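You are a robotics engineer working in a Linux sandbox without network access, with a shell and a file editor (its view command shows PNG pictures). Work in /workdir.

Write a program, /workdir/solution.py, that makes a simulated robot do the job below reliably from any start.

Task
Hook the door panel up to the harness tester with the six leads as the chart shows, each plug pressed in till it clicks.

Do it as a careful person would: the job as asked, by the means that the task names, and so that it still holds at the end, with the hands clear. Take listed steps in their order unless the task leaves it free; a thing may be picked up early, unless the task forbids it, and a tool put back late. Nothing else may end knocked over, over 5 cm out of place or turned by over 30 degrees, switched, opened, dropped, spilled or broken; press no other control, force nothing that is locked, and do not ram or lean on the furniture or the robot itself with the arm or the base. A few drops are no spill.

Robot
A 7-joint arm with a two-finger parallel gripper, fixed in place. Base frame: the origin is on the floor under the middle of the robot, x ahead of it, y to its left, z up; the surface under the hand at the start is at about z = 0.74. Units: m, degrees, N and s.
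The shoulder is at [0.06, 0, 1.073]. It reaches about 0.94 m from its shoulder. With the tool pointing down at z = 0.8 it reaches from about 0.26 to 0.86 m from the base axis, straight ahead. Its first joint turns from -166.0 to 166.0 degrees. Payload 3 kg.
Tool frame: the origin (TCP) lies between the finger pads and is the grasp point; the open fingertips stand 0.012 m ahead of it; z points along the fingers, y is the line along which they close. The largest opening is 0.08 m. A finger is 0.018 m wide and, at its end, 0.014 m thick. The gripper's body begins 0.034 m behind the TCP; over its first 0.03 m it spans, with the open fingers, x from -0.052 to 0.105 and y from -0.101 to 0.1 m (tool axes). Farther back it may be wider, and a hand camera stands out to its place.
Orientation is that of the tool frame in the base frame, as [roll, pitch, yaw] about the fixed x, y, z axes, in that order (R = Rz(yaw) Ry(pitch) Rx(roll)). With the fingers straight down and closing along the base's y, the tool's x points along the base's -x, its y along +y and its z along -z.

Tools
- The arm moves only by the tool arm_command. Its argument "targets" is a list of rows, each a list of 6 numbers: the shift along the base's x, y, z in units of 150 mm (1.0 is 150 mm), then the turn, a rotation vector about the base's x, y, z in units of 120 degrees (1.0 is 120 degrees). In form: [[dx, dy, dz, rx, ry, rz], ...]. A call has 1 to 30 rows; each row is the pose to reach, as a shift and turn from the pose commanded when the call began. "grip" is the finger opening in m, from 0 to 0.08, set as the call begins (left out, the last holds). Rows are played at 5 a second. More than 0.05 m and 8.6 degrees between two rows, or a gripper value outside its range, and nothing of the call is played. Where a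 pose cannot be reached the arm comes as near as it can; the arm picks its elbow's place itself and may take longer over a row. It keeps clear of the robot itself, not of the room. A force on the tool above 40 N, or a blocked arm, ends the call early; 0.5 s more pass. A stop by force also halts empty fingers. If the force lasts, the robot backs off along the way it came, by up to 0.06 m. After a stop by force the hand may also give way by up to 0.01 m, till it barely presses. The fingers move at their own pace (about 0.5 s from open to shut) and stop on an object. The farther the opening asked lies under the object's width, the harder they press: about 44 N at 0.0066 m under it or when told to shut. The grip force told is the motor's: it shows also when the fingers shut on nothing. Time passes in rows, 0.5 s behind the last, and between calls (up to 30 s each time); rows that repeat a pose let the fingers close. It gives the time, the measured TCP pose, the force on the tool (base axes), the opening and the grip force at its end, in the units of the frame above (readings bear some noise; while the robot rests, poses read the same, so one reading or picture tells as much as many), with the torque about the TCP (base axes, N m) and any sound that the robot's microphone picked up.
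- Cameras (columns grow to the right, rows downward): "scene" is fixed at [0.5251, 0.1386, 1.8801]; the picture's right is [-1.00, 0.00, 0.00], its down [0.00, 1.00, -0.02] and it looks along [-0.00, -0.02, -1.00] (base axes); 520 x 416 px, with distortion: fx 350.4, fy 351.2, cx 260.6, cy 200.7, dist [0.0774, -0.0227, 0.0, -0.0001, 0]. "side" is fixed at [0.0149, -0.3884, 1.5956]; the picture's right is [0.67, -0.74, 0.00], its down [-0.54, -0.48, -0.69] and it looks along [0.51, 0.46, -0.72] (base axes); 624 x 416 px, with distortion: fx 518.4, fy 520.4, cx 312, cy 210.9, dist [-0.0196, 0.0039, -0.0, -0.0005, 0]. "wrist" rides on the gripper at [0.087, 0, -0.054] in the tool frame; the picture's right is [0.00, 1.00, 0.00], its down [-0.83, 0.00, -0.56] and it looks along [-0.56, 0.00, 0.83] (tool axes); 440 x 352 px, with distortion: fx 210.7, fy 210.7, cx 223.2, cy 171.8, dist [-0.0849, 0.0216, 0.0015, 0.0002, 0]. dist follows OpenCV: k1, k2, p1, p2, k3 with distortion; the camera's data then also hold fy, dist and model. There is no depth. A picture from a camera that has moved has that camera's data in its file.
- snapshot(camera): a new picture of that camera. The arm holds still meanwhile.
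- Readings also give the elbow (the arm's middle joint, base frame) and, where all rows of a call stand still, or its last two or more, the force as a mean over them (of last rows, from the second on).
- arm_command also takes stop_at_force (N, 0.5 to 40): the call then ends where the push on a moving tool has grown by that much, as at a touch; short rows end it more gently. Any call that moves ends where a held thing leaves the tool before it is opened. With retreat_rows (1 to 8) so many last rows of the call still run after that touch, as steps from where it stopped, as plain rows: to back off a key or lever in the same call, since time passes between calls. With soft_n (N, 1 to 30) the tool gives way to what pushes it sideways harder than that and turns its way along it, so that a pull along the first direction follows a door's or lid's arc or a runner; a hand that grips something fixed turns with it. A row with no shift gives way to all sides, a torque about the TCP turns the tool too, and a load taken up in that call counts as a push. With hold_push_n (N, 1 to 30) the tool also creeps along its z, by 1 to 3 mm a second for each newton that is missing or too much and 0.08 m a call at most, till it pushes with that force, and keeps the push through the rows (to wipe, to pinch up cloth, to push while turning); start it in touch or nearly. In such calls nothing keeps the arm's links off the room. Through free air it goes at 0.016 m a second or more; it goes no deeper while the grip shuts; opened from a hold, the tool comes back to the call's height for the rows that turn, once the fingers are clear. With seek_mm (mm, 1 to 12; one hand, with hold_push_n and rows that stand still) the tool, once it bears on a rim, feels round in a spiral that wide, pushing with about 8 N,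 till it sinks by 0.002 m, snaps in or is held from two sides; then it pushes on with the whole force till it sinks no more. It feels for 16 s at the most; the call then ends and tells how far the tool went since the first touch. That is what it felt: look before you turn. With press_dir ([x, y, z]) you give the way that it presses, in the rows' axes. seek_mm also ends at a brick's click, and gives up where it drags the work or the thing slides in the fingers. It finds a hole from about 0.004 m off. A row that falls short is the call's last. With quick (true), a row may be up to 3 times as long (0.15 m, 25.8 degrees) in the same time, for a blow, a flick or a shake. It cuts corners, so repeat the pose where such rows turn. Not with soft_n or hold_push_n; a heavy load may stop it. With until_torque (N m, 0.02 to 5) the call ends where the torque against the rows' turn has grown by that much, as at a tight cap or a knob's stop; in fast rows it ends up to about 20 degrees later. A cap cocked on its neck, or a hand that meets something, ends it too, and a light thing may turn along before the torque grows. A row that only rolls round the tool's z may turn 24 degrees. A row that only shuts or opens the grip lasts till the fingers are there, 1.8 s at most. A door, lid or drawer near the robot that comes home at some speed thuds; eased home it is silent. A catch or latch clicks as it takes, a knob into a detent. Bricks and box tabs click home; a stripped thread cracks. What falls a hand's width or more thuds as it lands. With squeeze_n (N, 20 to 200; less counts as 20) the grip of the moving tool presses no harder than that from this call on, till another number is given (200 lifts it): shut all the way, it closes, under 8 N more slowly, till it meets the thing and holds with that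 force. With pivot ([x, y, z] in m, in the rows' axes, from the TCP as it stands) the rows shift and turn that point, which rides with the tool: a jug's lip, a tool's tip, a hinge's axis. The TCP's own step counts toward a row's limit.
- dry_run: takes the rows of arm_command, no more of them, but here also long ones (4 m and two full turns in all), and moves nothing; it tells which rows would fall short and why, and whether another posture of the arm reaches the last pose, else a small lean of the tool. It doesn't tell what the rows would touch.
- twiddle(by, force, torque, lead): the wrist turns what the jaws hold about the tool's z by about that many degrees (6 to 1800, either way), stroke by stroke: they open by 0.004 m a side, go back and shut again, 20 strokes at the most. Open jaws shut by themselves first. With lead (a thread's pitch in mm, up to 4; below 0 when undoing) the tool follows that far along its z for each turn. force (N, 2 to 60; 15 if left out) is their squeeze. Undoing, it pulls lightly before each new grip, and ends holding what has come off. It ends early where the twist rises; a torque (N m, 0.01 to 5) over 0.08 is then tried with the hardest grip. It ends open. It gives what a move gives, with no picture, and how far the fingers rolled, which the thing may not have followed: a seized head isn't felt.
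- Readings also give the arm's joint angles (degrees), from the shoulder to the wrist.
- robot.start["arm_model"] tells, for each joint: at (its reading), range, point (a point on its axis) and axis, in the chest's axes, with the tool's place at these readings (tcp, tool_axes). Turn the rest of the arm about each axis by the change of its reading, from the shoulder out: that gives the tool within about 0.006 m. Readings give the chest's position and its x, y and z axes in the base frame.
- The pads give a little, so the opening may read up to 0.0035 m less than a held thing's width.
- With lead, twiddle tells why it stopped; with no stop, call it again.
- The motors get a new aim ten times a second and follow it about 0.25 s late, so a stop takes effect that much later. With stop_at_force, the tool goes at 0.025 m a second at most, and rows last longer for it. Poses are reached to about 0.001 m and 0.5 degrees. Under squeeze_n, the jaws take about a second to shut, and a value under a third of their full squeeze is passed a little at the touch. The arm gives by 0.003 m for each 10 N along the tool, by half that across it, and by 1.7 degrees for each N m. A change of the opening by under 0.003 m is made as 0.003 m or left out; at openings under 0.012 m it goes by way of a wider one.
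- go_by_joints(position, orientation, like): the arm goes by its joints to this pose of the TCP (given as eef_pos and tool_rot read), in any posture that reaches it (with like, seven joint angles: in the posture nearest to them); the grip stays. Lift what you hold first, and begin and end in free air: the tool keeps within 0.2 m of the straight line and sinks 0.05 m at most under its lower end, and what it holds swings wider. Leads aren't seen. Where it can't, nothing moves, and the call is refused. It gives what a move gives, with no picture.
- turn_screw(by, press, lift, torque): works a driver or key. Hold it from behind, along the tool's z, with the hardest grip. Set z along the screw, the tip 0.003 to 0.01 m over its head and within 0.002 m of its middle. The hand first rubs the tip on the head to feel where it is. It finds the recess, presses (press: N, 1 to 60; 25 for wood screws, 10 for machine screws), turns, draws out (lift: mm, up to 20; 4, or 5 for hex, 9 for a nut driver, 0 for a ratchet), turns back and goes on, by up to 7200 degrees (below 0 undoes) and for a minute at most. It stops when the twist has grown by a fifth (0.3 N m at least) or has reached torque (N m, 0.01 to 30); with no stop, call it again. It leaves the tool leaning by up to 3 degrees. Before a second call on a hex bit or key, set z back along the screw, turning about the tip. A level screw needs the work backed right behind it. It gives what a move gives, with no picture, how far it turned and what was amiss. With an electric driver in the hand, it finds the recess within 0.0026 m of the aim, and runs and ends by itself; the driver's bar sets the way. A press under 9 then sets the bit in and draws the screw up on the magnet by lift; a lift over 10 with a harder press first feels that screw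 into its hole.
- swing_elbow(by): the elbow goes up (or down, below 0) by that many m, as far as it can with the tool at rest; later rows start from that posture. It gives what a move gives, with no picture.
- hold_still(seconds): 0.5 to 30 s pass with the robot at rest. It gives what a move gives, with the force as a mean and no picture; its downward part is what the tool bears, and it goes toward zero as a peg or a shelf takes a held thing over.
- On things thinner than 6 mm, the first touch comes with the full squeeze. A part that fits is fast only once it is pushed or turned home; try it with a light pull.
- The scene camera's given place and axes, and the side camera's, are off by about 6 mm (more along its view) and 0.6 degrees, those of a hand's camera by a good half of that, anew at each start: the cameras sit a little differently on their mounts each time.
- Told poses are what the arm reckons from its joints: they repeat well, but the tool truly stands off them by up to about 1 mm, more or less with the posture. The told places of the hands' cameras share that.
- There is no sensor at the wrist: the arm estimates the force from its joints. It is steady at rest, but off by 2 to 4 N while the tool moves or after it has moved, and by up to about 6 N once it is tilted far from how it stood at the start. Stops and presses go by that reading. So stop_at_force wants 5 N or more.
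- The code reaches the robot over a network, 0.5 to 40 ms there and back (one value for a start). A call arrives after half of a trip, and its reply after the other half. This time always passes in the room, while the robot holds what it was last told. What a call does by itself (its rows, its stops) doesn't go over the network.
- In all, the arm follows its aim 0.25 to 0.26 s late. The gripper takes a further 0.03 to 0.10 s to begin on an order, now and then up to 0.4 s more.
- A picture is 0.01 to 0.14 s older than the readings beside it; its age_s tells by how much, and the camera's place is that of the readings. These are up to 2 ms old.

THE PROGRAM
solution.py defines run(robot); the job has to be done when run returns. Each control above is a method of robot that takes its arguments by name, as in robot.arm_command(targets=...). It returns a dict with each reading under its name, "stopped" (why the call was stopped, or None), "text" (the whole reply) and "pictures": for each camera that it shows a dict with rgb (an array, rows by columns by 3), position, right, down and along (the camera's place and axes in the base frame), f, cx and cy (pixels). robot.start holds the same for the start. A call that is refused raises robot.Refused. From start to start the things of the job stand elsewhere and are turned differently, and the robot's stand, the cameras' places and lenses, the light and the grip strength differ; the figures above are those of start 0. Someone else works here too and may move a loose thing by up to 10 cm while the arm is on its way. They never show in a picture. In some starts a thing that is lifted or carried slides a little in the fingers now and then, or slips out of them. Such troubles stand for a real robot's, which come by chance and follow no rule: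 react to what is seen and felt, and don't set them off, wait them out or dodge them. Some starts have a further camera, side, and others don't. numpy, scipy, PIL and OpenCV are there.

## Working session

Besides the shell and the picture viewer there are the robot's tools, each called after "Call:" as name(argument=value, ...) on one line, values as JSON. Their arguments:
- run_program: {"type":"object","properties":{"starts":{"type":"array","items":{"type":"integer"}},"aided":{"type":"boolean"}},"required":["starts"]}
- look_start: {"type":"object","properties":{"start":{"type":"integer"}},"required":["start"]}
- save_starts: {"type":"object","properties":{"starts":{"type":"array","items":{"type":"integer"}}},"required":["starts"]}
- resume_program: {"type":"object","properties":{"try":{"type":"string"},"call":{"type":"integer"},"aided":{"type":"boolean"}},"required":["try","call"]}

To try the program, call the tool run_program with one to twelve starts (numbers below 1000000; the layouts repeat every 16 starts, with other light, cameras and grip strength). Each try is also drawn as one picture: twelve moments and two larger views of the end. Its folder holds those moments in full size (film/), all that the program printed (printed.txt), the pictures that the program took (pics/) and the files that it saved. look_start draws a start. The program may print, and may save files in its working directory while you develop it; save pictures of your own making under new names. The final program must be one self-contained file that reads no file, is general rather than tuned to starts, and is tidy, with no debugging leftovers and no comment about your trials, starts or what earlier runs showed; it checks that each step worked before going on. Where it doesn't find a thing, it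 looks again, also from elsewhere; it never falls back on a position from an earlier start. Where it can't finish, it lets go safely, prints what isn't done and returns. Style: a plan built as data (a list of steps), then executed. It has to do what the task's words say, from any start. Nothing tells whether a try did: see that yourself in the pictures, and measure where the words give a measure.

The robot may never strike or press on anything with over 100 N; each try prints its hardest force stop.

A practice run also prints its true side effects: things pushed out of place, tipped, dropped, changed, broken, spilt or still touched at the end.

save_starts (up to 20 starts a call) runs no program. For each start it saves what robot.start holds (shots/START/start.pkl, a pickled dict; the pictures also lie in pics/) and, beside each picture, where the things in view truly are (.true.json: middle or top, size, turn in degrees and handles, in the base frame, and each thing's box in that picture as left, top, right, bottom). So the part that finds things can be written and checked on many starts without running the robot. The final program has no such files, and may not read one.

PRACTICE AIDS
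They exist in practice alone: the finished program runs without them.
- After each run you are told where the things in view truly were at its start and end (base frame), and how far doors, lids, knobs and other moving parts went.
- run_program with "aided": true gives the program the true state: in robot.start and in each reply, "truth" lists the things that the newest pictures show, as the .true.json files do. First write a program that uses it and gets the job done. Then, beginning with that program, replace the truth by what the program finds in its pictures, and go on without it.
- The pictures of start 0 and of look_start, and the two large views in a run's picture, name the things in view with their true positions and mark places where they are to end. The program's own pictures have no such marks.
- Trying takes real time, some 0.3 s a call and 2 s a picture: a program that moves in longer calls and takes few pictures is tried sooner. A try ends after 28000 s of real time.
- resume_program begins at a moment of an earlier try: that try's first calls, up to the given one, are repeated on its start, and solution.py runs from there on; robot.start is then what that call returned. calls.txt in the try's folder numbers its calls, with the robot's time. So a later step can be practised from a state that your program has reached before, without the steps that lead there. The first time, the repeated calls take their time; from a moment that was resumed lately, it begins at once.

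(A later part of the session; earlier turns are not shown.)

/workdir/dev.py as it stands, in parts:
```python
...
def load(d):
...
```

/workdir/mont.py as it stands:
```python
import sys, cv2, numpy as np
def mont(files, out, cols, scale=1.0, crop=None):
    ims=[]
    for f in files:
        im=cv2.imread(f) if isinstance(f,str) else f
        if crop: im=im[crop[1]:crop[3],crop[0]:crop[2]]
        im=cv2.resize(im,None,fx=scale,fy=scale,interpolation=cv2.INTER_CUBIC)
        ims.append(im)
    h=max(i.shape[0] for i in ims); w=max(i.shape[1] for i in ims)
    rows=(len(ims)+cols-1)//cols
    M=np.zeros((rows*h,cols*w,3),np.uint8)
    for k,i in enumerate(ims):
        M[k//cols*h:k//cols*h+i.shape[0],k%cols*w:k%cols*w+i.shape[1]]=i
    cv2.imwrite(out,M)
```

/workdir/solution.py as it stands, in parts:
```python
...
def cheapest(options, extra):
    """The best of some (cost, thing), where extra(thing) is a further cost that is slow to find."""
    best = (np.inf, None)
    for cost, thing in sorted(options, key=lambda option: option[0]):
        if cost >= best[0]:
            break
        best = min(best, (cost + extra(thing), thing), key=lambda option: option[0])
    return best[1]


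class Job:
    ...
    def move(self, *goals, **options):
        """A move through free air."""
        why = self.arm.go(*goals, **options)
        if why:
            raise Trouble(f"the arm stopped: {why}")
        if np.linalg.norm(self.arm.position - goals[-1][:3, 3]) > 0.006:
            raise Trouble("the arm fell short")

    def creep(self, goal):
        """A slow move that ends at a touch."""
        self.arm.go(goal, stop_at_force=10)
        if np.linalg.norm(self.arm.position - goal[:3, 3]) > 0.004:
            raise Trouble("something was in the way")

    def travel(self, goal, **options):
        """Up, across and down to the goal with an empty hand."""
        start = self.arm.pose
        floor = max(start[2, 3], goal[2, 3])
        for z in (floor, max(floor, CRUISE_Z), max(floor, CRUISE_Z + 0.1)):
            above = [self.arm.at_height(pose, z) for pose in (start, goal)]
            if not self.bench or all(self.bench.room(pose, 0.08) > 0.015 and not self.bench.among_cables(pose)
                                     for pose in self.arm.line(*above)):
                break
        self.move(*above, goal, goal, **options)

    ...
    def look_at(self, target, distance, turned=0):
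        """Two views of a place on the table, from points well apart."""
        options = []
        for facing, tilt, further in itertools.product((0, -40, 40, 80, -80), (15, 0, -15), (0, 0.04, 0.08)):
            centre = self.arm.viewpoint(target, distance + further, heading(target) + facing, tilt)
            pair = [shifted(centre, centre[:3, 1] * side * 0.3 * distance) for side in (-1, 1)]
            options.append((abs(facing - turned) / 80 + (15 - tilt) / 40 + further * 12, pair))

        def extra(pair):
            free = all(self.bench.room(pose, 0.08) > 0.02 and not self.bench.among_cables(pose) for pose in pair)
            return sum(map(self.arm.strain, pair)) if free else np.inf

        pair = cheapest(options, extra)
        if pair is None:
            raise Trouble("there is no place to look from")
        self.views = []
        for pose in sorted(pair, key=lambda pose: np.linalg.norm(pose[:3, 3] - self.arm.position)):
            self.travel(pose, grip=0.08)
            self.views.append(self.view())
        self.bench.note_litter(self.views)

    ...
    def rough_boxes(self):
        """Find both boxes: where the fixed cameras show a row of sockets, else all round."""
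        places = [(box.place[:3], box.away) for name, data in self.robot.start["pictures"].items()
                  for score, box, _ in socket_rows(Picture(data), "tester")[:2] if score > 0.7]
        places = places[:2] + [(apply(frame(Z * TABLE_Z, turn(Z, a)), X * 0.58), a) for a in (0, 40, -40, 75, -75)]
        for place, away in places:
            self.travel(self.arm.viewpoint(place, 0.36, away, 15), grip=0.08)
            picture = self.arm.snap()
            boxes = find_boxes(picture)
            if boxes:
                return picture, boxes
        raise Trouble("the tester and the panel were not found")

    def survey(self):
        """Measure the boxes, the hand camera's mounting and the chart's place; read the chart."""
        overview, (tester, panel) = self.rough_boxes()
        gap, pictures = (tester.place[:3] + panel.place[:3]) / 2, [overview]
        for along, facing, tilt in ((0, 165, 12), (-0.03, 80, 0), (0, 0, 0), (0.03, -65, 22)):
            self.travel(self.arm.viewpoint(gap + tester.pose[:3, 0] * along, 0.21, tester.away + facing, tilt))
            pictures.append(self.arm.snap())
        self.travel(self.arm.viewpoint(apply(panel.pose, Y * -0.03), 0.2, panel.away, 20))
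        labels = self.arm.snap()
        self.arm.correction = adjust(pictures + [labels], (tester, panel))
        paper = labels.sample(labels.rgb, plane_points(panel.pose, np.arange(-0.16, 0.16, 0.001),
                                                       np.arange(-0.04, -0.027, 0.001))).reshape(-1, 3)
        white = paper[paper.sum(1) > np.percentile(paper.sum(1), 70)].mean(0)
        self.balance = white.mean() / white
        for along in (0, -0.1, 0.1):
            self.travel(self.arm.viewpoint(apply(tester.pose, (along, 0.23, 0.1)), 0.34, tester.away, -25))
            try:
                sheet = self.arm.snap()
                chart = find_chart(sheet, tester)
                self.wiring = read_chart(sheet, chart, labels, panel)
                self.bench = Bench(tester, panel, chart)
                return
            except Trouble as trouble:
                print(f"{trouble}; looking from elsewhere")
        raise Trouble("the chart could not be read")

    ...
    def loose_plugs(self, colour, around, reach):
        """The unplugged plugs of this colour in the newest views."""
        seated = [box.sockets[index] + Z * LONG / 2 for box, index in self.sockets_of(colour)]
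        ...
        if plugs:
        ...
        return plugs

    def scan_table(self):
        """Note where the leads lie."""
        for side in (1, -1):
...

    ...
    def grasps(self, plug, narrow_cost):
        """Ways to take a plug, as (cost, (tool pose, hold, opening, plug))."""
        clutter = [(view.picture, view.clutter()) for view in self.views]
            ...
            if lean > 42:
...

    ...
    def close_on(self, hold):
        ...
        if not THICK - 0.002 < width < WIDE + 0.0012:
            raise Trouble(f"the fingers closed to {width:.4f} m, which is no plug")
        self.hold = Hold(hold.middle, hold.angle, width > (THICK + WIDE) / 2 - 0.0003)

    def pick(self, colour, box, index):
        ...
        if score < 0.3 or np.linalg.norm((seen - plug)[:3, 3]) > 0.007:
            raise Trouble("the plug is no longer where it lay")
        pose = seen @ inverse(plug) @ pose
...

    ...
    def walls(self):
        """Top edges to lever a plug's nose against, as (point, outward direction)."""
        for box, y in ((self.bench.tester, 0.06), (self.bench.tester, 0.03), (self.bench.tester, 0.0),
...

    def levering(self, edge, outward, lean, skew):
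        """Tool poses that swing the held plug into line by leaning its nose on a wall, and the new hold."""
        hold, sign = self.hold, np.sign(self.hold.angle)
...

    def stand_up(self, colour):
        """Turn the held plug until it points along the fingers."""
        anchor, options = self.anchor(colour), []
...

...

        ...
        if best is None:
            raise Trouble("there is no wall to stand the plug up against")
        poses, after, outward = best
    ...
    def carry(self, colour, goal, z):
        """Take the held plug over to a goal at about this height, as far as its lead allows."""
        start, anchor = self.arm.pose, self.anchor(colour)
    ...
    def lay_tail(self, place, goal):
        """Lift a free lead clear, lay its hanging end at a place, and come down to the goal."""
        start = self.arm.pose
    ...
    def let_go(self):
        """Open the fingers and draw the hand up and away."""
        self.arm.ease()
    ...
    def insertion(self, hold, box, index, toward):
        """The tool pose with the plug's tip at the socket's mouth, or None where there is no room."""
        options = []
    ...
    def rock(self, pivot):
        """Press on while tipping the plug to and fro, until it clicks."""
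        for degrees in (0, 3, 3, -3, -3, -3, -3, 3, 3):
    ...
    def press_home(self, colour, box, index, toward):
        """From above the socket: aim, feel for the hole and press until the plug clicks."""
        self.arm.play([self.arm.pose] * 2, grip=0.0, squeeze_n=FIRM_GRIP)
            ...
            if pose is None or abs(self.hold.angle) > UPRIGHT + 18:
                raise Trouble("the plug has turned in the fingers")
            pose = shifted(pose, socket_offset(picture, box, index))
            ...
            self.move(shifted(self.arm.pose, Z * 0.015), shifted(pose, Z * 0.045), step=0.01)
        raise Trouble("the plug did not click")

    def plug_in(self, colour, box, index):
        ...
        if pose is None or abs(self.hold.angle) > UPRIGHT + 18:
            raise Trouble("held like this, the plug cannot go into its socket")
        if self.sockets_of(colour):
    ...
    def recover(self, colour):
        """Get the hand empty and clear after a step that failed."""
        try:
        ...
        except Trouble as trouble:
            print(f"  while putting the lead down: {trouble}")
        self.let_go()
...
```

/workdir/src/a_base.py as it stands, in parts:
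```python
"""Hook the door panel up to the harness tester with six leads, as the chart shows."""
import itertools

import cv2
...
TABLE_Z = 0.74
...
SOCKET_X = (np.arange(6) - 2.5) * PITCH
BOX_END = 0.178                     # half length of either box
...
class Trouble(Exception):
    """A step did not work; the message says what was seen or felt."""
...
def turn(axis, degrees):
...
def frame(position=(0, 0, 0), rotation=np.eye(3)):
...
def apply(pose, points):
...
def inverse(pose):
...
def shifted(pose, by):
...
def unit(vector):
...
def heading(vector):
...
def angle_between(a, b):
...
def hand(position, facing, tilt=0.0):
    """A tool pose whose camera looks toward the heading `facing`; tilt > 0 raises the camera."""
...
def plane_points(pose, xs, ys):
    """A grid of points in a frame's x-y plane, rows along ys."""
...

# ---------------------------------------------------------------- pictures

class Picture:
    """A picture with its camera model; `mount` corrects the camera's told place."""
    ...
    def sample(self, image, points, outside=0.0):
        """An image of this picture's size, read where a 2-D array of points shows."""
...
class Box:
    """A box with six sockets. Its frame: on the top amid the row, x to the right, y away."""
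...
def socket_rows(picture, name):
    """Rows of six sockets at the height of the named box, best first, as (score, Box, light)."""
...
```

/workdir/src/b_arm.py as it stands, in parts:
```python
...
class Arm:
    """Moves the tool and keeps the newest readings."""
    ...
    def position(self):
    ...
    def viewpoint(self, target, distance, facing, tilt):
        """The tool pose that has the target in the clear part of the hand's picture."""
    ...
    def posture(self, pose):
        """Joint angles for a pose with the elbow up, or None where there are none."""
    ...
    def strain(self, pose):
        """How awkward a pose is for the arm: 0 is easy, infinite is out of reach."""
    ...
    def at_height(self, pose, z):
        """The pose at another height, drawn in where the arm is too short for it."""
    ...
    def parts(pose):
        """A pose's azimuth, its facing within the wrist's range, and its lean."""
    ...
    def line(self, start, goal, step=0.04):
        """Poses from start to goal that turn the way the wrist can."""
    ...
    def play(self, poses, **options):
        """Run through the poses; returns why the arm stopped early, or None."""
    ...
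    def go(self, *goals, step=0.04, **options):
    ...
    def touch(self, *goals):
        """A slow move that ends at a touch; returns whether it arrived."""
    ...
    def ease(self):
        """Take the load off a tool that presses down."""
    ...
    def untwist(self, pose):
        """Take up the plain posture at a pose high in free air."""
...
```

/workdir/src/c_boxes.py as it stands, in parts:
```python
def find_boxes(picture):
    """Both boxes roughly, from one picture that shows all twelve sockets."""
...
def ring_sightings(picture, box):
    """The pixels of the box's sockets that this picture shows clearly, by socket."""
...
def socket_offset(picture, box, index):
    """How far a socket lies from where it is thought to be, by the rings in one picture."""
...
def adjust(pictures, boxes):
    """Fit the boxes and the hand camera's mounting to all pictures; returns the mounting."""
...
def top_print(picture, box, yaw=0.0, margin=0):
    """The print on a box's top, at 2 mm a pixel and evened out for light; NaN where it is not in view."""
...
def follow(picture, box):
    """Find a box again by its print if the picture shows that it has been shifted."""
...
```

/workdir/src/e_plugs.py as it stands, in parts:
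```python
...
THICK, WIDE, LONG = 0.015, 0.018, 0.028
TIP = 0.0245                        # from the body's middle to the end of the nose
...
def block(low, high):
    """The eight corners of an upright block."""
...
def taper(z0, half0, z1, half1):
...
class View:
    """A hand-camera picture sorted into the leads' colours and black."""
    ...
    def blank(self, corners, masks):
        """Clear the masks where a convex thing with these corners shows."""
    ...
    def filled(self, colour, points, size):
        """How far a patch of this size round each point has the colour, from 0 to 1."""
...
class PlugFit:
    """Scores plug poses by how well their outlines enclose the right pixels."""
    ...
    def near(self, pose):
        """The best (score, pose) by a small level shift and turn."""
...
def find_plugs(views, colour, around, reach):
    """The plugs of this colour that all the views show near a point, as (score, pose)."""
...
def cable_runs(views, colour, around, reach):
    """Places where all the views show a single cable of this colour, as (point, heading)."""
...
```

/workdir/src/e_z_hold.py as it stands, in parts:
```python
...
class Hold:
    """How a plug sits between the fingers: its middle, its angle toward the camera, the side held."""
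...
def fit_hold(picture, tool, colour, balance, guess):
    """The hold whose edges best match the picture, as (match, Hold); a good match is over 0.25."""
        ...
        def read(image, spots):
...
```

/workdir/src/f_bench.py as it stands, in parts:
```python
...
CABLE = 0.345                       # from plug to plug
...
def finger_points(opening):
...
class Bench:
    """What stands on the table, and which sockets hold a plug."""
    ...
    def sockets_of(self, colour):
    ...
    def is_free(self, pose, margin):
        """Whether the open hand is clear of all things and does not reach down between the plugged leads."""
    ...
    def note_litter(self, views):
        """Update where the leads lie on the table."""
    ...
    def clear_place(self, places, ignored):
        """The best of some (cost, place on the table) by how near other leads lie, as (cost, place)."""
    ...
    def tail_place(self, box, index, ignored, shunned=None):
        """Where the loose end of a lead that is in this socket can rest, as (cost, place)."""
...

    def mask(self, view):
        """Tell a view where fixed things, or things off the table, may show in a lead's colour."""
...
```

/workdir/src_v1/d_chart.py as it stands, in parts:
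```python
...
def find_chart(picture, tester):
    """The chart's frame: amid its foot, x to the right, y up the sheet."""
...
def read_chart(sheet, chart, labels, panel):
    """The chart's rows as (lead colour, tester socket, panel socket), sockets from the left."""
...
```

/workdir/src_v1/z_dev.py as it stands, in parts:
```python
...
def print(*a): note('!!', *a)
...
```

View /workdir/start0/pics/000_side.png

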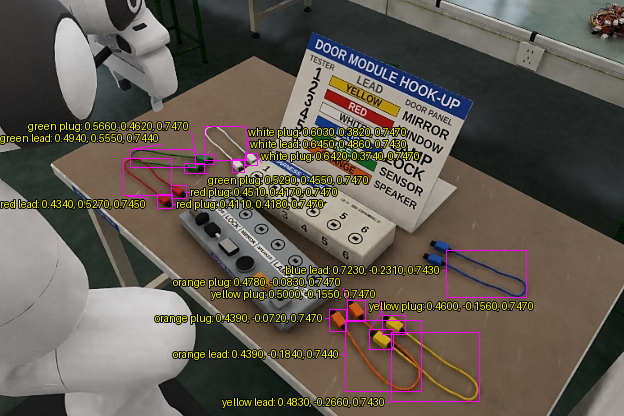

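```bash
cd /workdir && cat > src/g_job.py <<'EOF'


# ---------------------------------------------------------------- the job

CRUISE_Z = TABLE_Z + 0.26           # the tool passes over the plugged leads at this height
HANG_Z = TABLE_Z + CABLE + 0.05     # a lead hangs clear of the table from this height
HANG_OFF = 0.05                     # and this far behind the held plug
UPRIGHT = 12.0                      # a plug is stood up to this angle from the fingers' line
LIGHT_GRIP, FIRM_GRIP = 20, 200
PUSH = 28


def cheapest(options, extra):
    """The best of some (cost, thing), where extra(thing) is a further cost that is slow to find."""
    best = (np.inf, None)
    for cost, thing in sorted(options, key=lambda option: option[0]):
        if cost >= best[0]:
            break
        best = min(best, (cost + extra(thing), thing), key=lambda option: option[0])
    return best[1]


def backed(pose, by):
    """A tool pose drawn back along its fingers."""
    return pose @ frame(Z * -by)


def is_plug(opening):
    return THICK - 0.002 < opening < WIDE + 0.0012


class Job:
    """The robot's actions, and what it has learnt about the bench."""

    def __init__(self, robot):
        self.robot, self.arm = robot, Arm(robot)
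        self.bench = self.balance = self.wiring = None
        self.lead = self.hold = None                            # the colour in work, and its plug in the fingers
        self.last_seen = {}                                     # colour -> where a loose plug lay
        self.views = []                                         # the newest pair of views
        self.attempt = 0                                        # how often the present step has failed
        self.tried = []                                         # the grasps tried on a plug as it lies now

    # ------------------------------------------------------------ moving and looking

    def move(self, *goals, **options):
        """A move through free air."""
        why = self.arm.go(*goals, **options)
        if why:
            raise Trouble(f"the arm stopped: {why}")
        if np.linalg.norm(self.arm.position - goals[-1][:3, 3]) > 0.006:
            raise Trouble("the arm fell short")

    def travel(self, goal, **options):
        """Up, across and down to the goal with an empty hand."""
        start = self.arm.pose
        floor = max(start[2, 3], goal[2, 3])
        for z in (floor, max(floor, CRUISE_Z), max(floor, CRUISE_Z + 0.1)):
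            above = [self.arm.at_height(pose, z) for pose in (start, goal)]
            if not self.bench or all(self.bench.is_free(pose, 0.015) for pose in self.arm.line(*above)):
                break
        self.move(*above, goal, goal, **options)

    def park(self):
        """Take the hand high above the bench, with the arm in its plain posture."""
        azimuth = heading(self.bench.top[:3, 3] if self.bench else self.arm.position)
        home = hand(turn(Z, azimuth) @ (0.56, 0, TABLE_Z + 0.41), azimuth)
        self.travel(home)
        if self.arm.twisted:
            self.arm.untwist(home)

    def snap(self):
        """A picture from the hand; it also keeps the boxes' places up to date."""
        picture = self.arm.snap()
        for box in self.bench.boxes:
            follow(picture, box)
        return picture

    def view(self):
        view = View(self.snap(), self.balance)
        self.bench.mask(view)
        pose, half = self.arm.pose, self.arm.opening / 2
        view.blank(apply(pose, block((-0.03, -0.1, -0.05), (0.027, 0.1, -0.033))), [view.open])
        for side in (-1, 1):
            finger = taper(-0.034, (0.012, 0.014), 0.013, (0.010, 0.008)) + Y * (half + 0.0075)
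            finger[0::2, 1] += 0.006
            view.blank(apply(pose, finger * (1, side, 1)), [view.open])
        return view

    def look_at(self, target, distance, turned=0, tilt=15):
        """Two views of a place on the table, from points well apart."""
        options = []
        for facing, less, further in itertools.product((0, -40, 40, 80, -80), (0, 15, 30), (0, 0.04, 0.08, 0.14)):
            centre = self.arm.viewpoint(target, distance + further, heading(target) + facing, tilt - less)
            pair = [shifted(centre, centre[:3, 1] * side * 0.3 * distance) for side in (-1, 1)]
            options.append((abs(facing - turned) / 80 + less / 40 + further * 12, pair))

        def extra(pair):
            free = all(self.bench.is_free(pose, 0.02) for pose in pair)
            return sum(map(self.arm.strain, pair)) if free else np.inf

        pair = cheapest(options, extra)
        if pair is None:
            raise Trouble("there is no place to look from")
        self.views = []
        for pose in sorted(pair, key=lambda pose: np.linalg.norm(pose[:3, 3] - self.arm.position)):
            self.travel(pose, grip=0.08)
            self.views.append(self.view())
        self.bench.note_litter(self.views)

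    # ------------------------------------------------------------ getting to know the bench

    def rough_boxes(self):
        """Find both boxes: where the fixed cameras show a row of sockets, else all round."""
        places = [(box.place[:3], box.away) for data in self.robot.start["pictures"].values()
                  for score, box, _ in socket_rows(Picture(data), "tester")[:2] if score > 0.7]
        places = places[:2] + [(apply(frame(Z * TABLE_Z, turn(Z, a)), X * 0.58), a) for a in (0, 40, -40, 75, -75)]
        for place, away in places[self.attempt:]:
            self.travel(self.arm.viewpoint(place, 0.36, away, 15), grip=0.08)
            picture = self.arm.snap()
            boxes = find_boxes(picture)
            if boxes:
                return picture, boxes
        raise Trouble("the tester and the panel were not found")

    def survey(self):
        """Measure the boxes, the hand camera's mounting and the chart's place; read the chart."""
        overview, (tester, panel) = self.rough_boxes()
        gap, pictures = (tester.place[:3] + panel.place[:3]) / 2, [overview]
        for along, facing, tilt in ((0, 165, 12), (-0.03, 80, 0), (0, 0, 0), (0.03, -65, 22)):
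            self.travel(self.arm.viewpoint(gap + tester.pose[:3, 0] * along, 0.21, tester.away + facing, tilt))
            pictures.append(self.arm.snap())
        self.travel(self.arm.viewpoint(apply(panel.pose, Y * -0.03), 0.2, panel.away, 20))
        labels = self.arm.snap()
        pictures.append(labels)
        self.arm.correction = adjust(pictures, (tester, panel))
        for box in (tester, panel):
            prints = np.ma.masked_invalid([top_print(picture, box) for picture in pictures])
            box.face = np.float32(np.ma.median(prints, 0).filled(0))
        paper = labels.sample(labels.rgb, plane_points(panel.pose, np.arange(-0.16, 0.16, 0.001),
                                                       np.arange(-0.04, -0.027, 0.001))).reshape(-1, 3)
        white = paper[paper.sum(1) > np.percentile(paper.sum(1), 70)].mean(0)
        self.balance = white.mean() / white
        for along in (0, -0.1, 0.1):
            self.travel(self.arm.viewpoint(apply(tester.pose, (along, 0.23, 0.1)), 0.34, tester.away, -25))
            try:
                sheet = self.arm.snap()
                chart = find_chart(sheet, tester)
                self.wiring = read_chart(sheet, chart, labels, panel)
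                self.bench = Bench(tester, panel, chart)
                return
            except Trouble as trouble:
                print(f"{trouble}; looking from elsewhere")
        raise Trouble("the chart could not be read")

    def loose_plugs(self, colour, around, reach):
        """The unplugged plugs of this colour in the newest views."""
        seated = [box.sockets[index] + Z * LONG / 2 for box, index in self.bench.sockets_of(colour)]
        plugs = [pose for _, pose in find_plugs(self.views, colour, around, reach)
                 if all(np.linalg.norm(pose[:3, 3] - place) > 0.025 for place in seated)][:2 - len(seated)]
        if plugs:
            self.last_seen[colour] = np.mean([pose[:3, 3] for pose in plugs
                                              if np.linalg.norm((pose - plugs[0])[:3, 3]) < 0.12], 0)
        return plugs

    def scan_table(self):
        """Note where the leads lie."""
        for side in (1, -1):
            place = apply(self.bench.top, (0.3 * side, 0.07, 0))
            self.look_at(place, 0.36)
            for colour, _, _ in self.wiring:
                if colour not in self.last_seen:
                    self.loose_plugs(colour, place, 0.27)

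    def locate(self):
        """Look for the lead's loose plugs: where they were, then all over the table."""
        places = [apply(self.bench.top, (x, y, 0)) for x, y in
                  ((-0.3, 0.07), (0.3, 0.07), (0, 0.03), (-0.45, 0), (0.45, 0), (-0.25, 0.2), (0.25, 0.2))]
        if self.lead in self.last_seen:
            places.sort(key=lambda place: np.linalg.norm(place - self.last_seen[self.lead]))
            places.insert(0, None)
        turned = (0, 40, -40, 80)[self.attempt % 4]
        for place in places:
            try:
                if place is not None:
                    self.look_at(place, 0.36, turned)
                    if not self.loose_plugs(self.lead, place, 0.27):
                        continue
                for _ in range(2):
                    place = self.last_seen[self.lead]
                    self.look_at(place, 0.23, turned)
                    plugs = self.loose_plugs(self.lead, place, 0.15)
                    if not plugs or np.linalg.norm(self.last_seen[self.lead] - place) < 0.06:
                        break
                if plugs:
                    return plugs
            except Trouble as trouble:
                print(f"{trouble}; looking from elsewhere")
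        raise Trouble(f"no loose {self.lead} plug was found")

    # ------------------------------------------------------------ picking a plug up

    def set_on(self, pose, opening, floor, clutter):
        """A grasp raised until the fingers clear the floor, and its cost by what lies there or failed there."""
        fingers = apply(pose, finger_points(opening))
        rise = max(floor - fingers[:, 2].min(), 0)
        pose, fingers = shifted(pose, Z * rise), fingers + Z * rise
        low = fingers[fingers[:, 2] < floor + 0.014][None]
        crowd = np.min([picture.sample(mask, low) for picture, mask in clutter], 0).sum() if low.size else 0
        again = sum(np.exp(-np.linalg.norm((pose - other)[:3, 3]) / 0.02 - np.linalg.norm((pose - other)[:3, :3]))
                    for other in self.tried)
        return pose, crowd / 8 + rise * 60 + 1.5 * again

    def awkwardness(self, pose, opening):
        """The cost of coming down to a grasp, by the room and the strain; infinite where it cannot be done."""
        room = min(self.bench.room(backed(pose, by), opening) for by in (0.003, 0.05))
        if room < 0.003:
            return np.inf
        return max(0.01 - room, 0) * 50 + max(self.arm.strain(pose), self.arm.strain(backed(pose, 0.05)))

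    def grasps(self, plug, narrow_cost):
        """Ways to take a plug, as (cost, (tool pose, hold, opening, plug))."""
        clutter = [(view.picture, view.clutter()) for view in self.views]
        floor = self.bench.floor(plug[:3, 3]) + 0.003
        for wide, flip, angle, roll, skew in itertools.product(
                (True, False), (0, 180), range(-90, 91, 10), (0, -12, 12, -22, 22, -34, 34), (0, -14, 14)):
            hold = Hold((0.002 * np.sign(angle), 0, 0.004) + turn(Y, angle)[:, 2] * 0.003, angle, wide)
            pose = (plug @ frame(rotation=turn(Z, flip + roll)) @ inverse(hold.pose)
                    @ frame(rotation=turn(Z, skew)))
            lean = angle_between(pose[:3, 2], -Z)
            if lean > 42:
                continue
            opening = hold.width + 0.009 + 0.0002 * abs(roll) + 0.0004 * abs(skew)
            pose, cost = self.set_on(pose, opening, floor, clutter)
            hold.middle = apply(inverse(pose), plug[:3, 3]) * (1, 0, 1)
            cost += (max(abs(angle) - 15, 0) / 50 + (abs(roll) / 20) ** 2 + abs(skew) / 14 + lean / 150
                     + 1.2 * (angle < 0) + narrow_cost * (not wide))
            yield cost, (pose, hold, opening, plug)

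    def best_grasp(self, plugs, box, index):
        """The best way to take one of the plugs for this socket, or None where the hand has no room."""
        narrow = self.insertion(Hold((-0.005, 0, 0.012), UPRIGHT, False), box, index, box.place[:3])
        options = [option for plug in plugs for option in self.grasps(plug, 4.0 * (narrow is None))]
        return cheapest(options, lambda grasp: self.awkwardness(grasp[0], grasp[2]))

    def come_round(self, pose, hold, opening):
        """Bring the open fingers round a plug: from above or, if something lies beside it, along its length."""
        above = backed(pose, 0.025)
        self.move(above)
        if self.arm.touch(pose):
            return
        for way in np.array((-0.03, 0.03)) * np.copysign(1, hold.angle):
            aside = unit(pose[:3, 0] * (1, 1, 0)) * way
            if self.awkwardness(shifted(pose, aside), opening) < np.inf:
                self.move(backed(self.arm.pose, 0.015), shifted(above, aside), step=0.015)
                if self.arm.touch(shifted(pose, aside)) and self.arm.touch(pose):
                    return
        raise Trouble("something was in the way")

    def pick(self, grasp, plugs):
        pose, hold, opening, plug = grasp
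        self.tried.append(pose)
        for x, y, _ in apply(inverse(pose), [other[:3, 3] for other in plugs]):
            if abs(x) < 0.025 and 0.02 < abs(y) < opening / 2 + 0.025:
                pose = pose @ frame(Y * -np.copysign(0.002, y))
        self.travel(backed(pose, 0.05), grip=opening)
        score, seen = PlugFit([self.view()], self.lead).near(plug)
        if score < 0.3 or np.linalg.norm((seen - plug)[:3, 3]) > 0.007:
            raise Trouble("the plug is no longer where it lay")
        self.come_round(seen @ inverse(plug) @ pose, hold, opening)
        self.arm.play([self.arm.pose], grip=0.0, squeeze_n=LIGHT_GRIP)
        width = self.arm.opening
        if not THICK - 0.002 < width < np.hypot(THICK, WIDE) + 0.001:
            raise Trouble(f"the fingers closed to {width:.4f} m, which is no plug")
        self.hold = Hold(hold.middle, hold.angle, width > (THICK + WIDE) / 2 - 0.0003)
        self.move(shifted(self.arm.pose, Z * 0.06), step=0.02)
        self.hold.wide = self.arm.opening > (THICK + WIDE) / 2 - 0.0003
        self.measure(beyond=10)

    def pinch(self, plug):
        """Take the lead by its cable, close to a plug that the hand cannot get at."""
        centre, views, opening, options = plug[:3, 3], self.views, 0.022, []
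        self.look_at(centre, 0.23, tilt=42)
        clutter = [(view.picture, view.clutter()) for view in views]
        for point, direction in cable_runs(views + self.views, self.lead, centre, 0.13):
            apart = np.linalg.norm(point - centre)
            for flip, tilt in itertools.product((0, 180), (0, 20, -20, 35, -35) if 0.035 < apart < 0.12 else ()):
                pose, cost = self.set_on(backed(hand(point, direction + flip, tilt), 0.006), opening,
                                         self.bench.floor(point) + 0.0005, clutter)
                options.append((cost + apart * 15 + abs(tilt) / 50 + 3 * max(plug[:3, 2] @ unit(point - centre), 0), pose))
        pose = cheapest(options, lambda pose: self.awkwardness(pose, opening))
        if pose is None:
            raise Trouble("the hand has no room to take the lead")
        self.tried.append(pose)
        self.travel(backed(pose, 0.05), grip=opening)
        self.move(backed(pose, 0.025))
        self.arm.touch(pose)
        self.arm.play([self.arm.pose], grip=0.0, squeeze_n=LIGHT_GRIP)
        if not 0.0008 < self.arm.opening < 0.009:
            raise Trouble("the fingers missed the cable")
        ahead = np.copysign(np.linalg.norm(centre - pose[:3, 3]), apply(inverse(pose), centre)[0])
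        self.hold = Hold((ahead, 0, 0.004), np.copysign(90, ahead), True)
        self.move(shifted(self.arm.pose, Z * 0.06), step=0.02)

    def measure(self, beyond=0):
        """See how the plug sits in the fingers, heeding turns beyond so many degrees; returns the picture."""
        if not is_plug(self.arm.opening):
            raise Trouble(f"the fingers stand at {self.arm.opening:.4f} m: the plug is askew or has slipped out")
        picture = self.snap()
        match, seen = fit_hold(picture, self.arm.pose, self.lead, self.balance, self.hold)
        change = max(abs(seen.angle - self.hold.angle), np.linalg.norm(seen.middle - self.hold.middle) / 0.0005)
        if match > 0.26 and self.hold.angle > -40 and change > beyond:
            self.hold = seen
        return picture

    # ------------------------------------------------------------ standing a plug up

    def walls(self):
        """Top edges to lever a plug's nose against, as (point, outward direction)."""
        for box, y in ((self.bench.tester, 0.06), (self.bench.tester, 0.03), (self.bench.tester, 0.0),
                       (self.bench.panel, -0.035)):
            for side in (-1, 1):
                yield apply(box.pose, (side * BOX_END, y, 0)), box.pose[:3, 0] * side

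    def levering(self, edge, outward, lean, skew):
        """Tool poses that swing the held plug into line by leaning its nose on a wall, and the new hold."""
        hold, sign = self.hold, np.sign(self.hold.angle)
        axis = hold.pose[:3, 2]
        lever = (hold.tip - Z * 0.003) @ axis + 0.005
        pivot = hold.tip - axis * lever
        outward = turn(Z, skew) @ outward
        half, across = (0.0035, 0.005) if hold.wide else (0.005, 0.0035)
        edge = edge + outward * across * abs(np.tan(np.radians(skew)))
        lean = min(lean, abs(hold.angle) - UPRIGHT)
        slants = np.linspace(abs(hold.angle) - lean, UPRIGHT, int((abs(hold.angle) - lean - UPRIGHT) / 4) + 2)
        stages = [(slant, lean) for slant in slants] + [(UPRIGHT, a) for a in np.linspace(lean, 0, int(lean / 4) + 2)]
        poses = []
        for slant, tilt in stages:
            sin, cos = np.sin(np.radians(slant)), np.cos(np.radians(slant))
            depth = np.interp(slant, (UPRIGHT, 60), (0.008, 0.015))
            place = edge + outward * (lever * sin + half * cos) + Z * (lever * cos - depth)
            poses.append(hand(place, heading(outward * sign), -sign * tilt) @ frame(-pivot))
        after = Hold(pivot + turn(Y, sign * UPRIGHT)[:, 2] * (lever - TIP), sign * UPRIGHT, hold.wide)
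        return [shifted(poses[0], outward * 0.006)] + poses, after, outward

    def stand_up(self):
        """Turn the held plug until it points along the fingers."""
        anchor, options = self.bench.anchor(self.lead), []
        for (edge, outward), lean, skew in itertools.product(self.walls(), (24, 16, 8, 0), (0, -25, 25)):
            if anchor is None or np.linalg.norm(edge - anchor) < CABLE - 0.085:
                cost = np.linalg.norm(edge - self.arm.position) * 5 + (24 - lean) / 40 + abs(skew) / 50
                options.append((cost + 3 * (outward @ self.bench.outward(self.arm.position) < 0),
                                self.levering(edge, outward, lean, skew)))

        def extra(option):
            poses = option[0]
            if min(self.bench.room(pose, self.hold.width) for pose in poses[::3] + poses[-1:]) < 0.003:
                return np.inf
            return max(self.arm.strain(poses[0]), self.arm.strain(poses[-1]))

        best = cheapest(options, extra)
        if best is None:
            raise Trouble("there is no wall to stand the plug up against")
        poses, after, outward = best
        self.carry(shifted(poses[0], Z * 0.03 + outward * 0.008), TABLE_Z + 0.15)
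        if not self.arm.touch(poses[0]):
            raise Trouble("something was in the way")
        self.move(*poses[1:], squeeze_n=LIGHT_GRIP)
        self.hold = after
        self.move(shifted(self.arm.pose, outward * 0.004), shifted(self.arm.pose, outward * 0.015 + Z * 0.04), step=0.02)
        self.measure()

    # ------------------------------------------------------------ carrying a lead

    def carry(self, goal, z):
        """Take the held plug over to a goal at about this height, as far as its lead allows."""
        start, anchor = self.arm.pose, self.bench.anchor(self.lead)
        for z in (max(z, goal[2, 3]), max(CRUISE_Z, goal[2, 3])):
            across = [self.arm.at_height(start, z)]
            across += self.arm.line(across[0], self.arm.at_height(goal, z), 0.025)
            if min(self.bench.room(pose, WIDE) for pose in across) > 0.01:
                break
        if anchor is not None:
            leash = CABLE - 0.085 - abs(self.hold.middle[0])
            for pose in across:
                apart = np.linalg.norm((pose[:3, 3] - anchor)[:2])
                top = anchor[2] + np.sqrt(max(leash ** 2 - apart ** 2, 0))
                pose[2, 3] = min(z, max(top, min(start[2, 3], goal[2, 3])))
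        self.move(*across, goal, step=0.03)

    def lay_tail(self, place, goal):
        """Lift a free lead clear, lay its hanging end at a place, and come down to the goal."""
        start = self.arm.pose
        over = frame(place + unit(goal[:3, 0] * (1, 1, 0)) * np.copysign(HANG_OFF, self.hold.angle), goal[:3, :3])
        z = HANG_Z + 0.17 * (np.linalg.norm((start - over)[:2, 3]) > 0.25)
        self.move(self.arm.at_height(start, HANG_Z), self.arm.at_height(start, z), self.arm.at_height(over, z), step=0.03)
        way = goal[:3, 3] - over[:3, 3]
        level = unit(way * (1, 1, 0))
        arc = [shifted(over, radius * (level * np.cos(a) + Z * np.sin(a)))
               for a, radius in zip(np.linspace(np.pi / 2, np.arctan2(way[2], way @ level), 12),
                                    np.linspace(CABLE - 0.06, np.linalg.norm(way), 12))]
        self.move(*(self.arm.at_height(pose, pose[2, 3]) for pose in arc), goal, step=0.025)

    def put_down(self):
        """Lay the held plug on a clear part of the table, away from where it lay."""
        sockets, shunned = self.bench.sockets_of(self.lead), self.tried[-1][:3, 3] * (1, 1, 0) + Z * TABLE_Z
        if sockets:
            place = self.bench.tail_place(*sockets[0], [self.lead], shunned)[1]
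            nose = heading(place - self.bench.anchor(self.lead))
        else:
            place = self.bench.lead_place(self.arm.position, [self.lead], shunned)[1]
            nose = heading(-self.bench.outward(place))
        options = []
        for swing, lean in itertools.product(range(-135, 181, 45), (30, 15, 0)):
            tilt = np.copysign(np.clip(90 - abs(self.hold.angle), 0, lean), self.hold.angle)
            pose = hand(place + Z * 0.05, nose + swing + 180 * (self.hold.angle > 0), tilt) @ frame(-self.hold.middle)
            options.append((abs(swing) / 90 - abs(tilt) / 60, pose))
        goal = cheapest(options, lambda pose: self.awkwardness(shifted(pose, Z * -0.035), 0.03))
        if goal is None:
            goal = hand(place + Z * 0.06, heading(place))
        if sockets:
            self.carry(goal, CRUISE_Z)
        else:
            self.lay_tail(place + self.bench.outward(place) * 0.14, goal)
        self.last_seen[self.lead], self.tried = place, []
        self.arm.touch(shifted(goal, Z * -0.035))

    def let_go(self):
        """Open the fingers and draw the hand up and away."""
        self.arm.play([self.arm.pose], grip=min(max(self.arm.opening, THICK) + 0.012, 0.08))
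        self.hold, pose = None, self.arm.pose
        if pose[2, 3] < CRUISE_Z:
            clear = backed(pose, 0.04)
            self.arm.play(self.arm.line(pose, clear, 0.012)
                          + self.arm.line(clear, self.arm.at_height(clear, max(clear[2, 3], CRUISE_Z)), 0.03))

    def recover(self):
        """Get the hand empty and clear after a step that failed."""
        self.arm.ease()
        if self.hold and self.arm.opening > 0.0008:
            try:
                self.put_down()
            except Trouble as trouble:
                print(f"while putting the lead down: {trouble}")
        if self.hold and self.tried:
            self.last_seen[self.lead], self.tried = np.r_[self.arm.position[:2], TABLE_Z], []
        self.let_go()

    # ------------------------------------------------------------ plugging in

    def insertion(self, hold, box, index, toward):
        """The tool pose with the plug's tip at the socket's mouth, or None where there is no room."""
        options = []
        for facing in box.away + np.array((0, 180) if hold.wide else (90, -90)):
            pose = hand(box.sockets[index], facing, -hold.angle) @ frame(-hold.tip)
            if abs(hold.angle) < UPRIGHT + 18 and self.bench.room(shifted(pose, -Z * 0.006), hold.width) > 0:
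                tail = turn(Z, facing)[:, 0] * np.sign(hold.angle)
                swing = abs(self.arm.parts(pose)[1] - self.arm.parts(self.arm.pose)[1])
                options.append((swing / 200 - 0.3 * tail @ unit(toward - pose[:3, 3]), pose))
        return cheapest(options, self.arm.strain)

    def aim(self, box, index, toward):
        """From above the socket: the tool pose at its mouth, by a fresh look at the plug and the socket."""
        for _ in range(3):
            picture = self.measure()
            pose = self.insertion(self.hold, box, index, toward)
            if pose is None:
                raise Trouble("the plug has turned in the fingers")
            if np.linalg.norm((pose - self.arm.pose)[:2, 3]) < 0.015:
                return shifted(pose, socket_offset(picture, box, index))
            self.carry(shifted(pose, Z * 0.045), self.arm.position[2] + 0.04)
        raise Trouble("the socket or the plug does not stay put")

    def sweep(self, pose):
        """Brush cables off a socket with the plug's nose, by a circle just above it."""
        ring = [shifted(pose, turn(Z, angle) @ (0.009, 0, 0.002)) for angle in range(0, 451, 30)]
        self.arm.touch(shifted(ring[0], Z * 0.015), ring[0])
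        self.arm.touch(*ring[1:], shifted(pose, Z * 0.002))

    def rock(self, pivot):
        """Press on while tipping the plug to and fro, until it clicks."""
        for degrees in (0, 3, 3, -3, -3, -3, -3, 3, 3):
            if self.arm.clicked:
                return
            pose = self.arm.pose
            self.arm.play([pose @ frame(pivot) @ frame(rotation=turn(Y, degrees * share)) @ frame(-pivot)
                           for share in np.linspace(0.2, 1, 5)], hold_push_n=PUSH, press_dir=[0, 0, -1])

    def press_home(self, box, index, toward):
        """From above the socket: aim, feel for the hole and press until the plug clicks."""
        self.arm.play([self.arm.pose] * 2, grip=0.0, squeeze_n=FIRM_GRIP)
        for again in range(3):
            pose = self.aim(box, index, toward)
            self.move(shifted(pose, Z * 0.035), shifted(pose, Z * 0.02), step=0.015)
            self.arm.clicked = False
            if again:
                self.sweep(pose)
            self.arm.touch(shifted(pose, Z * 0.002))
            self.arm.play([self.arm.pose] * 5, hold_push_n=PUSH, seek_mm=4, press_dir=[0, 0, -1])
            if pose[2, 3] - self.arm.position[2] > 0.003:
                self.rock(apply(self.hold.pose, Z * (TIP - 0.005)))
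            if self.arm.clicked:
                return
            self.arm.ease()
            self.move(shifted(self.arm.pose, Z * 0.015), shifted(pose, Z * 0.045), step=0.01)
        raise Trouble("the plug did not click")

    def plug_in(self, colour, box, index):
        """Take a loose plug of this lead, stand it up and press it into the socket."""
        self.lead, toward = colour, self.bench.anchor(colour)
        if self.arm.twisted:
            self.park()
        plugs = self.locate()
        grasp = None if len(self.tried) % 3 == 2 else self.best_grasp(plugs, box, index)
        if grasp is None:
            self.pinch(plugs[0])
            raise Trouble("the plug has to be laid elsewhere first")
        self.pick(grasp, plugs)
        for _ in range(3):
            if abs(self.hold.angle) > UPRIGHT + 10:
                self.stand_up()
        if toward is None:
            toward = self.bench.tail_place(box, index, [colour])[1]
        pose = self.insertion(self.hold, box, index, toward)
        if pose is None:
            raise Trouble("held like this, the plug cannot go into its socket")
        if self.bench.sockets_of(colour):
            self.carry(shifted(pose, Z * 0.045), CRUISE_Z - 0.02)
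        else:
            self.last_seen[colour] = toward
            self.lay_tail(toward + unit(toward - box.sockets[index]) * (0.02, 0.02, 0), shifted(pose, Z * 0.045))
        self.press_home(box, index, toward)
        self.bench.seated[box, index] = colour
        self.bench.litter.pop(colour, None)
        self.let_go()

    def inspect(self):
        """Look over the sockets; one whose plug is not there counts as empty again."""
        middle = (self.bench.tester.place[:3] + self.bench.panel.place[:3]) / 2
        for side in (-1, 1):
            self.look_at(middle + self.bench.top[:3, 0] * 0.08 * side, 0.27)
            for (box, index), colour in list(self.bench.seated.items()):
                if SOCKET_X[index] * side > 0 and not any(view.shows_plug(colour, box, index) for view in self.views):
                    print(f"the {colour} plug is out of {box.name} socket {index + 1}")
                    self.last_seen[colour] = box.sockets[index]
                    del self.bench.seated[box, index]
EOF
cat > src/h_plan.py <<'EOF'


# ---------------------------------------------------------------- the plan

Step = collections.namedtuple("Step", "name action arguments tries")


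def plugging_steps(job):
    """A step for each empty socket. Inner and short leads go first, and each lead's outer socket,
    so that a loose end never has to lie across plugs that are in."""
    leads = []
    for colour, tester_socket, panel_socket in job.wiring:
        ends = sorted([(job.bench.panel, panel_socket), (job.bench.tester, tester_socket)],
                      key=lambda end: -abs(end[1] - 2.5))
        leads.append((abs(ends[0][1] - 2.5), abs(tester_socket - panel_socket), colour, ends))
    return [Step(f"{colour} lead into {box.name} socket {index + 1}", job.plug_in, (colour, box, index), 8)
            for _, _, colour, ends in sorted(leads, key=lambda lead: lead[:2])
            for box, index in ends if (box, index) not in job.bench.seated]


def execute(job, plan):
    """Do the steps in turn; one that fails is begun afresh with an empty hand."""
    for step in plan:
        job.tried = []
        for job.attempt in range(step.tries):
            try:
                step.action(*step.arguments)
                break
            except (Trouble, job.robot.Refused) as trouble:
                print(f"{step.name}: {trouble}")
                job.recover()


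def run(robot):
    job = Job(robot)
    execute(job, [Step("survey the bench", job.survey, (), 3)])
    if job.bench:
        execute(job, [Step("look for the leads", job.scan_table, (), 2)])
        for _ in range(3):
            if plugging_steps(job):
                execute(job, plugging_steps(job) + [Step("check the sockets", job.inspect, (), 2)])
    execute(job, [Step("park the hand", job.park, (), 2)])
    undone = [step.name for step in plugging_steps(job)] if job.bench else ["all of the job"]
    print("Not done: " + "; ".join(undone) if undone else "All twelve plugs have clicked home.")
EOF
python - <<'EOF'
import re
p='/workdir/src/a_base.py'; s=open(p).read()
s=s.replace('import itertools\n','import collections\nimport itertools\n',1); open(p,'w').write(s)
p='/workdir/src/f_bench.py'; s=open(p).read()
s=s.replace('''    def mask(self, view):''','''    def lead_place(self, near, ignored, shunned):
        """Where the held plug of a free lead can be laid, as (cost, place)."""
        places = [apply(self.top, (x, y, 0)) for x in (-0.34, -0.28, 0.28, 0.34) for y in np.arange(-0.04, 0.17, 0.03)]
        return self.clear_place([(2 * np.linalg.norm(place - near), place) for place in places
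                                 if np.linalg.norm(place - shunned) > 0.04], ignored)

    def mask(self, view):''')
open(p,'w').write(s)
EOF
cat dev.py | head -40; cat t_track.py | head -50
```

```text
import pickle,sys,time,glob,json
for f in sorted(glob.glob('/workdir/src/[a-y]_*.py')): exec(open(f).read(),globals())
from mont import mont
np.set_printoptions(precision=4,suppress=True,linewidth=160)
def load(d):
    D=pickle.load(open(d+'/log.pkl','rb')); P={e['tag']:Picture(e['pic']) for e in D['log']}
    boxes=find_boxes(P['over'])
    ring=[p for k,p in P.items() if k.startswith(('over','ring','labels'))]
    corr=adjust(ring,boxes)
    for p in P.values(): p.pose=p.told@corr
    return D,P,boxes,corr
def balance_of(p,panel):
    lab=p.sample(p.rgb,plane_points(panel.pose,np.arange(-0.16,0.16,0.001),np.arange(-0.04,-0.027,0.001))).reshape(-1,3)
    g=lab.sum(1); w=lab[g>np.percentile(g,70)].mean(0); return w.mean()/w
def draw(im,p,T,sc=1,col=(255,255,0),off=(0,0)):
    for part in PLUG_PARTS[:3]:
        uv=(p.project(apply(T,part))-off+0.5)*sc-0.5
        for a,b in EDGES: cv2.line(im,tuple(np.rint(uv[a]*16).astype(int)),tuple(np.rint(uv[b]*16).astype(int)),col,1,cv2.LINE_AA,4)
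def crop(p,T,r=32,sc=4):
    u,v=np.rint(p.project(T[:3,3])).astype(int)
    big=cv2.copyMakeBorder(p.rgb[...,::-1].astype(np.uint8),400,400,400,400,0)
    u=np.clip(u,-300,700);v=np.clip(v,-300,600)
    im=cv2.resize(big[v-r+400:v+r+400,u-r+400:u+r+400],None,fx=sc,fy=sc,interpolation=cv2.INTER_CUBIC); draw(im,p,T,sc,off=(u-r,v-r)); return im
from dev import *
STEP=0.002
def grid(box,margin=0.0):
    near,far=DEPTH[box.name]; near=max(near,-0.05)
    return np.arange(-BOX_END+0.006-margin,BOX_END-0.005+margin,STEP),np.arange(near+0.006-margin,far-0.005+margin,STEP)
def relief(p,pts):
    g=p.sample(p.grey,pts,np.nan); ok=np.isfinite(g).astype(np.float32); g=np.log(np.nan_to_num(g)+10)
    f=lambda s: cv2.GaussianBlur(g*ok,(0,0),s)/(cv2.GaussianBlur(ok,(0,0),s)+1e-6)
    return np.clip(f(0.8)-f(4),-0.3,0.3)*ok,ok
for d in sorted(glob.glob('runs/%s*'%sys.argv[1])):
    D=pickle.load(open(d+'/log.pkl','rb')); L=D['log']
    boxes=Box('tester',*D['bench'][0]),Box('panel',*D['bench'][1]); P=[(e,Picture(e['pic'],D['corr'])) for e in L if e['kind']=='pic' and e['cam']=='wrist']
    print(d)
    for b in boxes:
        ref=[relief(p,plane_points(b.pose,*grid(b))) for e,p in P[:6]]
        tpl=np.nanmedian([np.where(ok>0,r,np.nan) for r,ok in ref],0).astype(np.float32); tpl=np.nan_to_num(tpl)
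        out=[]; last=None
        for e,p in P[6:]:
            r,ok=relief(p,plane_points(b.pose,*grid(b)))
            if ok.mean()<0.5 or angle_between(b.place[:3]-p.pose[:3,3],-Z)>50: continue
            best=(0,)
            for yaw in np.arange(-10,10.1,1):
                r,ok=relief(p,plane_points(b.pose@frame(rotation=turn(Z,yaw)),*grid(b,0.06)))
                m=cv2.matchTemplate(r,tpl,cv2.TM_CCORR_NORMED); _,v,_,(c,w)=cv2.minMaxLoc(m)
                best=max(best,(v,(c-30)*2,(w-30)*2,yaw))
            if best[0]>0.4 and best[1:]!=last: out.append('%d:%.2f(%d,%d,%d)'%(e['n'],*best)); last=best[1:]
        print('  ',b.name,' '.join(out[:24]))
```

```bash
cd /workdir && python - <<'EOF'
p='/workdir/src/g_job.py'; s=open(p).read()
s=s.replace("grasp = None if len(self.tried) % 3 == 2 else","grasp = None if self.tried and self.attempt % 3 == 2 else")
open(p,'w').write(s)
EOF
cat > t_insp.py <<'EOF'
from dev import *
for d in sorted(glob.glob('runs/%s*'%sys.argv[1])):
    D=pickle.load(open(d+'/log.pkl','rb')); L=D['log']
    boxes=Box('tester',*D['bench'][0]),Box('panel',*D['bench'][1]); P=[(e,Picture(e['pic'],D['corr'])) for e in L if e['kind']=='pic' and e['cam']=='wrist']
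    for b in boxes:
        b.face=np.float32(np.ma.median(np.ma.masked_invalid([top_print(p,b) for e,p in P[:6]]),0).filled(0))
    t=time.time()
    for e,p in P[7:]:
        for b in boxes:
            old=b.place.copy(); follow(p,b)
            if np.any(old!=b.place): print('   ',e['n'],b.name,b.place-old)
    print(d,len(P),'follow time %.1f'%(time.time()-t))
    views=[View(p,D['balance']) for e,p in P[-5:-1]]
    for b,k in zip(boxes,(1,2)):
        out=[]
        for i in range(6):
            col=[w[0] for w in D['wiring'] if w[k]==i][0]
            vs=views[:2] if i<3 else views[2:]
            ring=''.join('R' if i in ring_sightings(v.picture,b) else '-' for v in vs)
            pts=(b.sockets[i]+Z*0.014)[None,None]
            fill=[float(v.picture.sample(cv2.blur(v.colour[col],(7,7)),pts)[0,0]) for v in vs]
            out.append('%s %s %.1f %.1f'%(col[:3],ring,*fill))
        print('  ',b.name[:3],' | '.join(out))
EOF
python t_insp.py 015; grep -h "gave up" runs/015*/notes.txt
```

```text
the panel has been shifted by 0.047 m
    360 panel [0.0272 0.0379 0.     2.    ]
the panel has been shifted by 0.004 m
    391 panel [-0.004   0.0003  0.      1.    ]
runs/015_start0 107 follow time 5.9
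   tes yel -- 1.0 1.0 | red RR 0.0 0.0 | whi -- 0.8 0.1 | blu -- 0.5 1.0 | gre -- 1.0 1.0 | ora -- 1.0 1.0
   pan red RR 0.0 0.0 | blu -- 1.0 1.0 | yel -- 1.0 1.0 | ora R- 1.0 1.0 | whi -- 0.6 0.7 | gre -- 1.0 0.9
runs/015_start1 123 follow time 4.2
   tes yel -- 1.0 1.0 | red -- 1.0 1.0 | whi -- 0.4 0.6 | blu -- 0.5 1.0 | gre -- 0.9 1.0 | ora -- 1.0 0.8
   pan red -- 1.0 1.0 | blu -- 0.9 0.9 | yel -- 1.0 1.0 | ora R- 1.0 1.0 | whi -- 0.4 0.7 | gre -- 0.6 1.0
runs/015_start10 178 follow time 0.3
   tes yel -- 1.0 1.0 | red -- 1.0 1.0 | whi RR 0.5 0.6 | blu RR 0.0 0.0 | gre RR 0.0 0.0 | ora -- 1.0 1.0
   pan red -R 1.0 1.0 | blu RR 0.0 0.0 | yel -- 1.0 1.0 | ora R- 0.9 1.0 | whi RR 0.3 0.2 | gre RR 0.0 0.0
runs/015_start12 204 follow time 2.3
   tes yel -- 1.0 0.9 | red -- 1.0 1.0 | whi RR 0.4 0.6 | blu -- 0.9 1.0 | gre -- 1.0 0.9 | ora -- 1.0 0.9
   pan red -R 1.0 1.0 | blu -- 0.8 0.8 | yel -- 0.8 1.0 | ora R- 0.9 1.0 | whi -- 0.5 0.4 | gre -- 1.0 0.8
runs/015_start7 124 follow time 1.7
   tes yel -- 0.9 1.0 | red R- 0.0 0.0 | whi -- 0.9 0.5 | blu -- 0.8 1.0 | gre -- 0.9 1.0 | ora -- 1.0 0.8
   pan red R- 0.9 1.0 | blu -- 0.8 0.7 | yel -- 1.0 0.7 | ora R- 0.8 0.9 | whi -- 0.4 0.5 | gre -R 1.0 1.0
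runs/015_start9 171 follow time 4.1
   tes yel RR 0.0 0.0 | red RR 0.0 0.0 | whi -- 0.3 0.1 | blu -- 0.9 1.0 | gre -- 1.0 0.9 | ora -- 1.0 0.7
   pan red R- 1.0 1.0 | blu R- 0.8 0.9 | yel -- 1.0 0.9 | ora R- 0.9 0.9 | whi -- 0.3 0.4 | gre -R 1.0 0.7
!!!! gave up red all tries failed
!!!! gave up white all tries failed
!!!! gave up green all tries failed
!!!! gave up blue all tries failed
!!!! gave up white all tries failed
!!!! gave up red all tries failed
!!!! gave up yellow all tries failed
!!!! gave up red all tries failed
```

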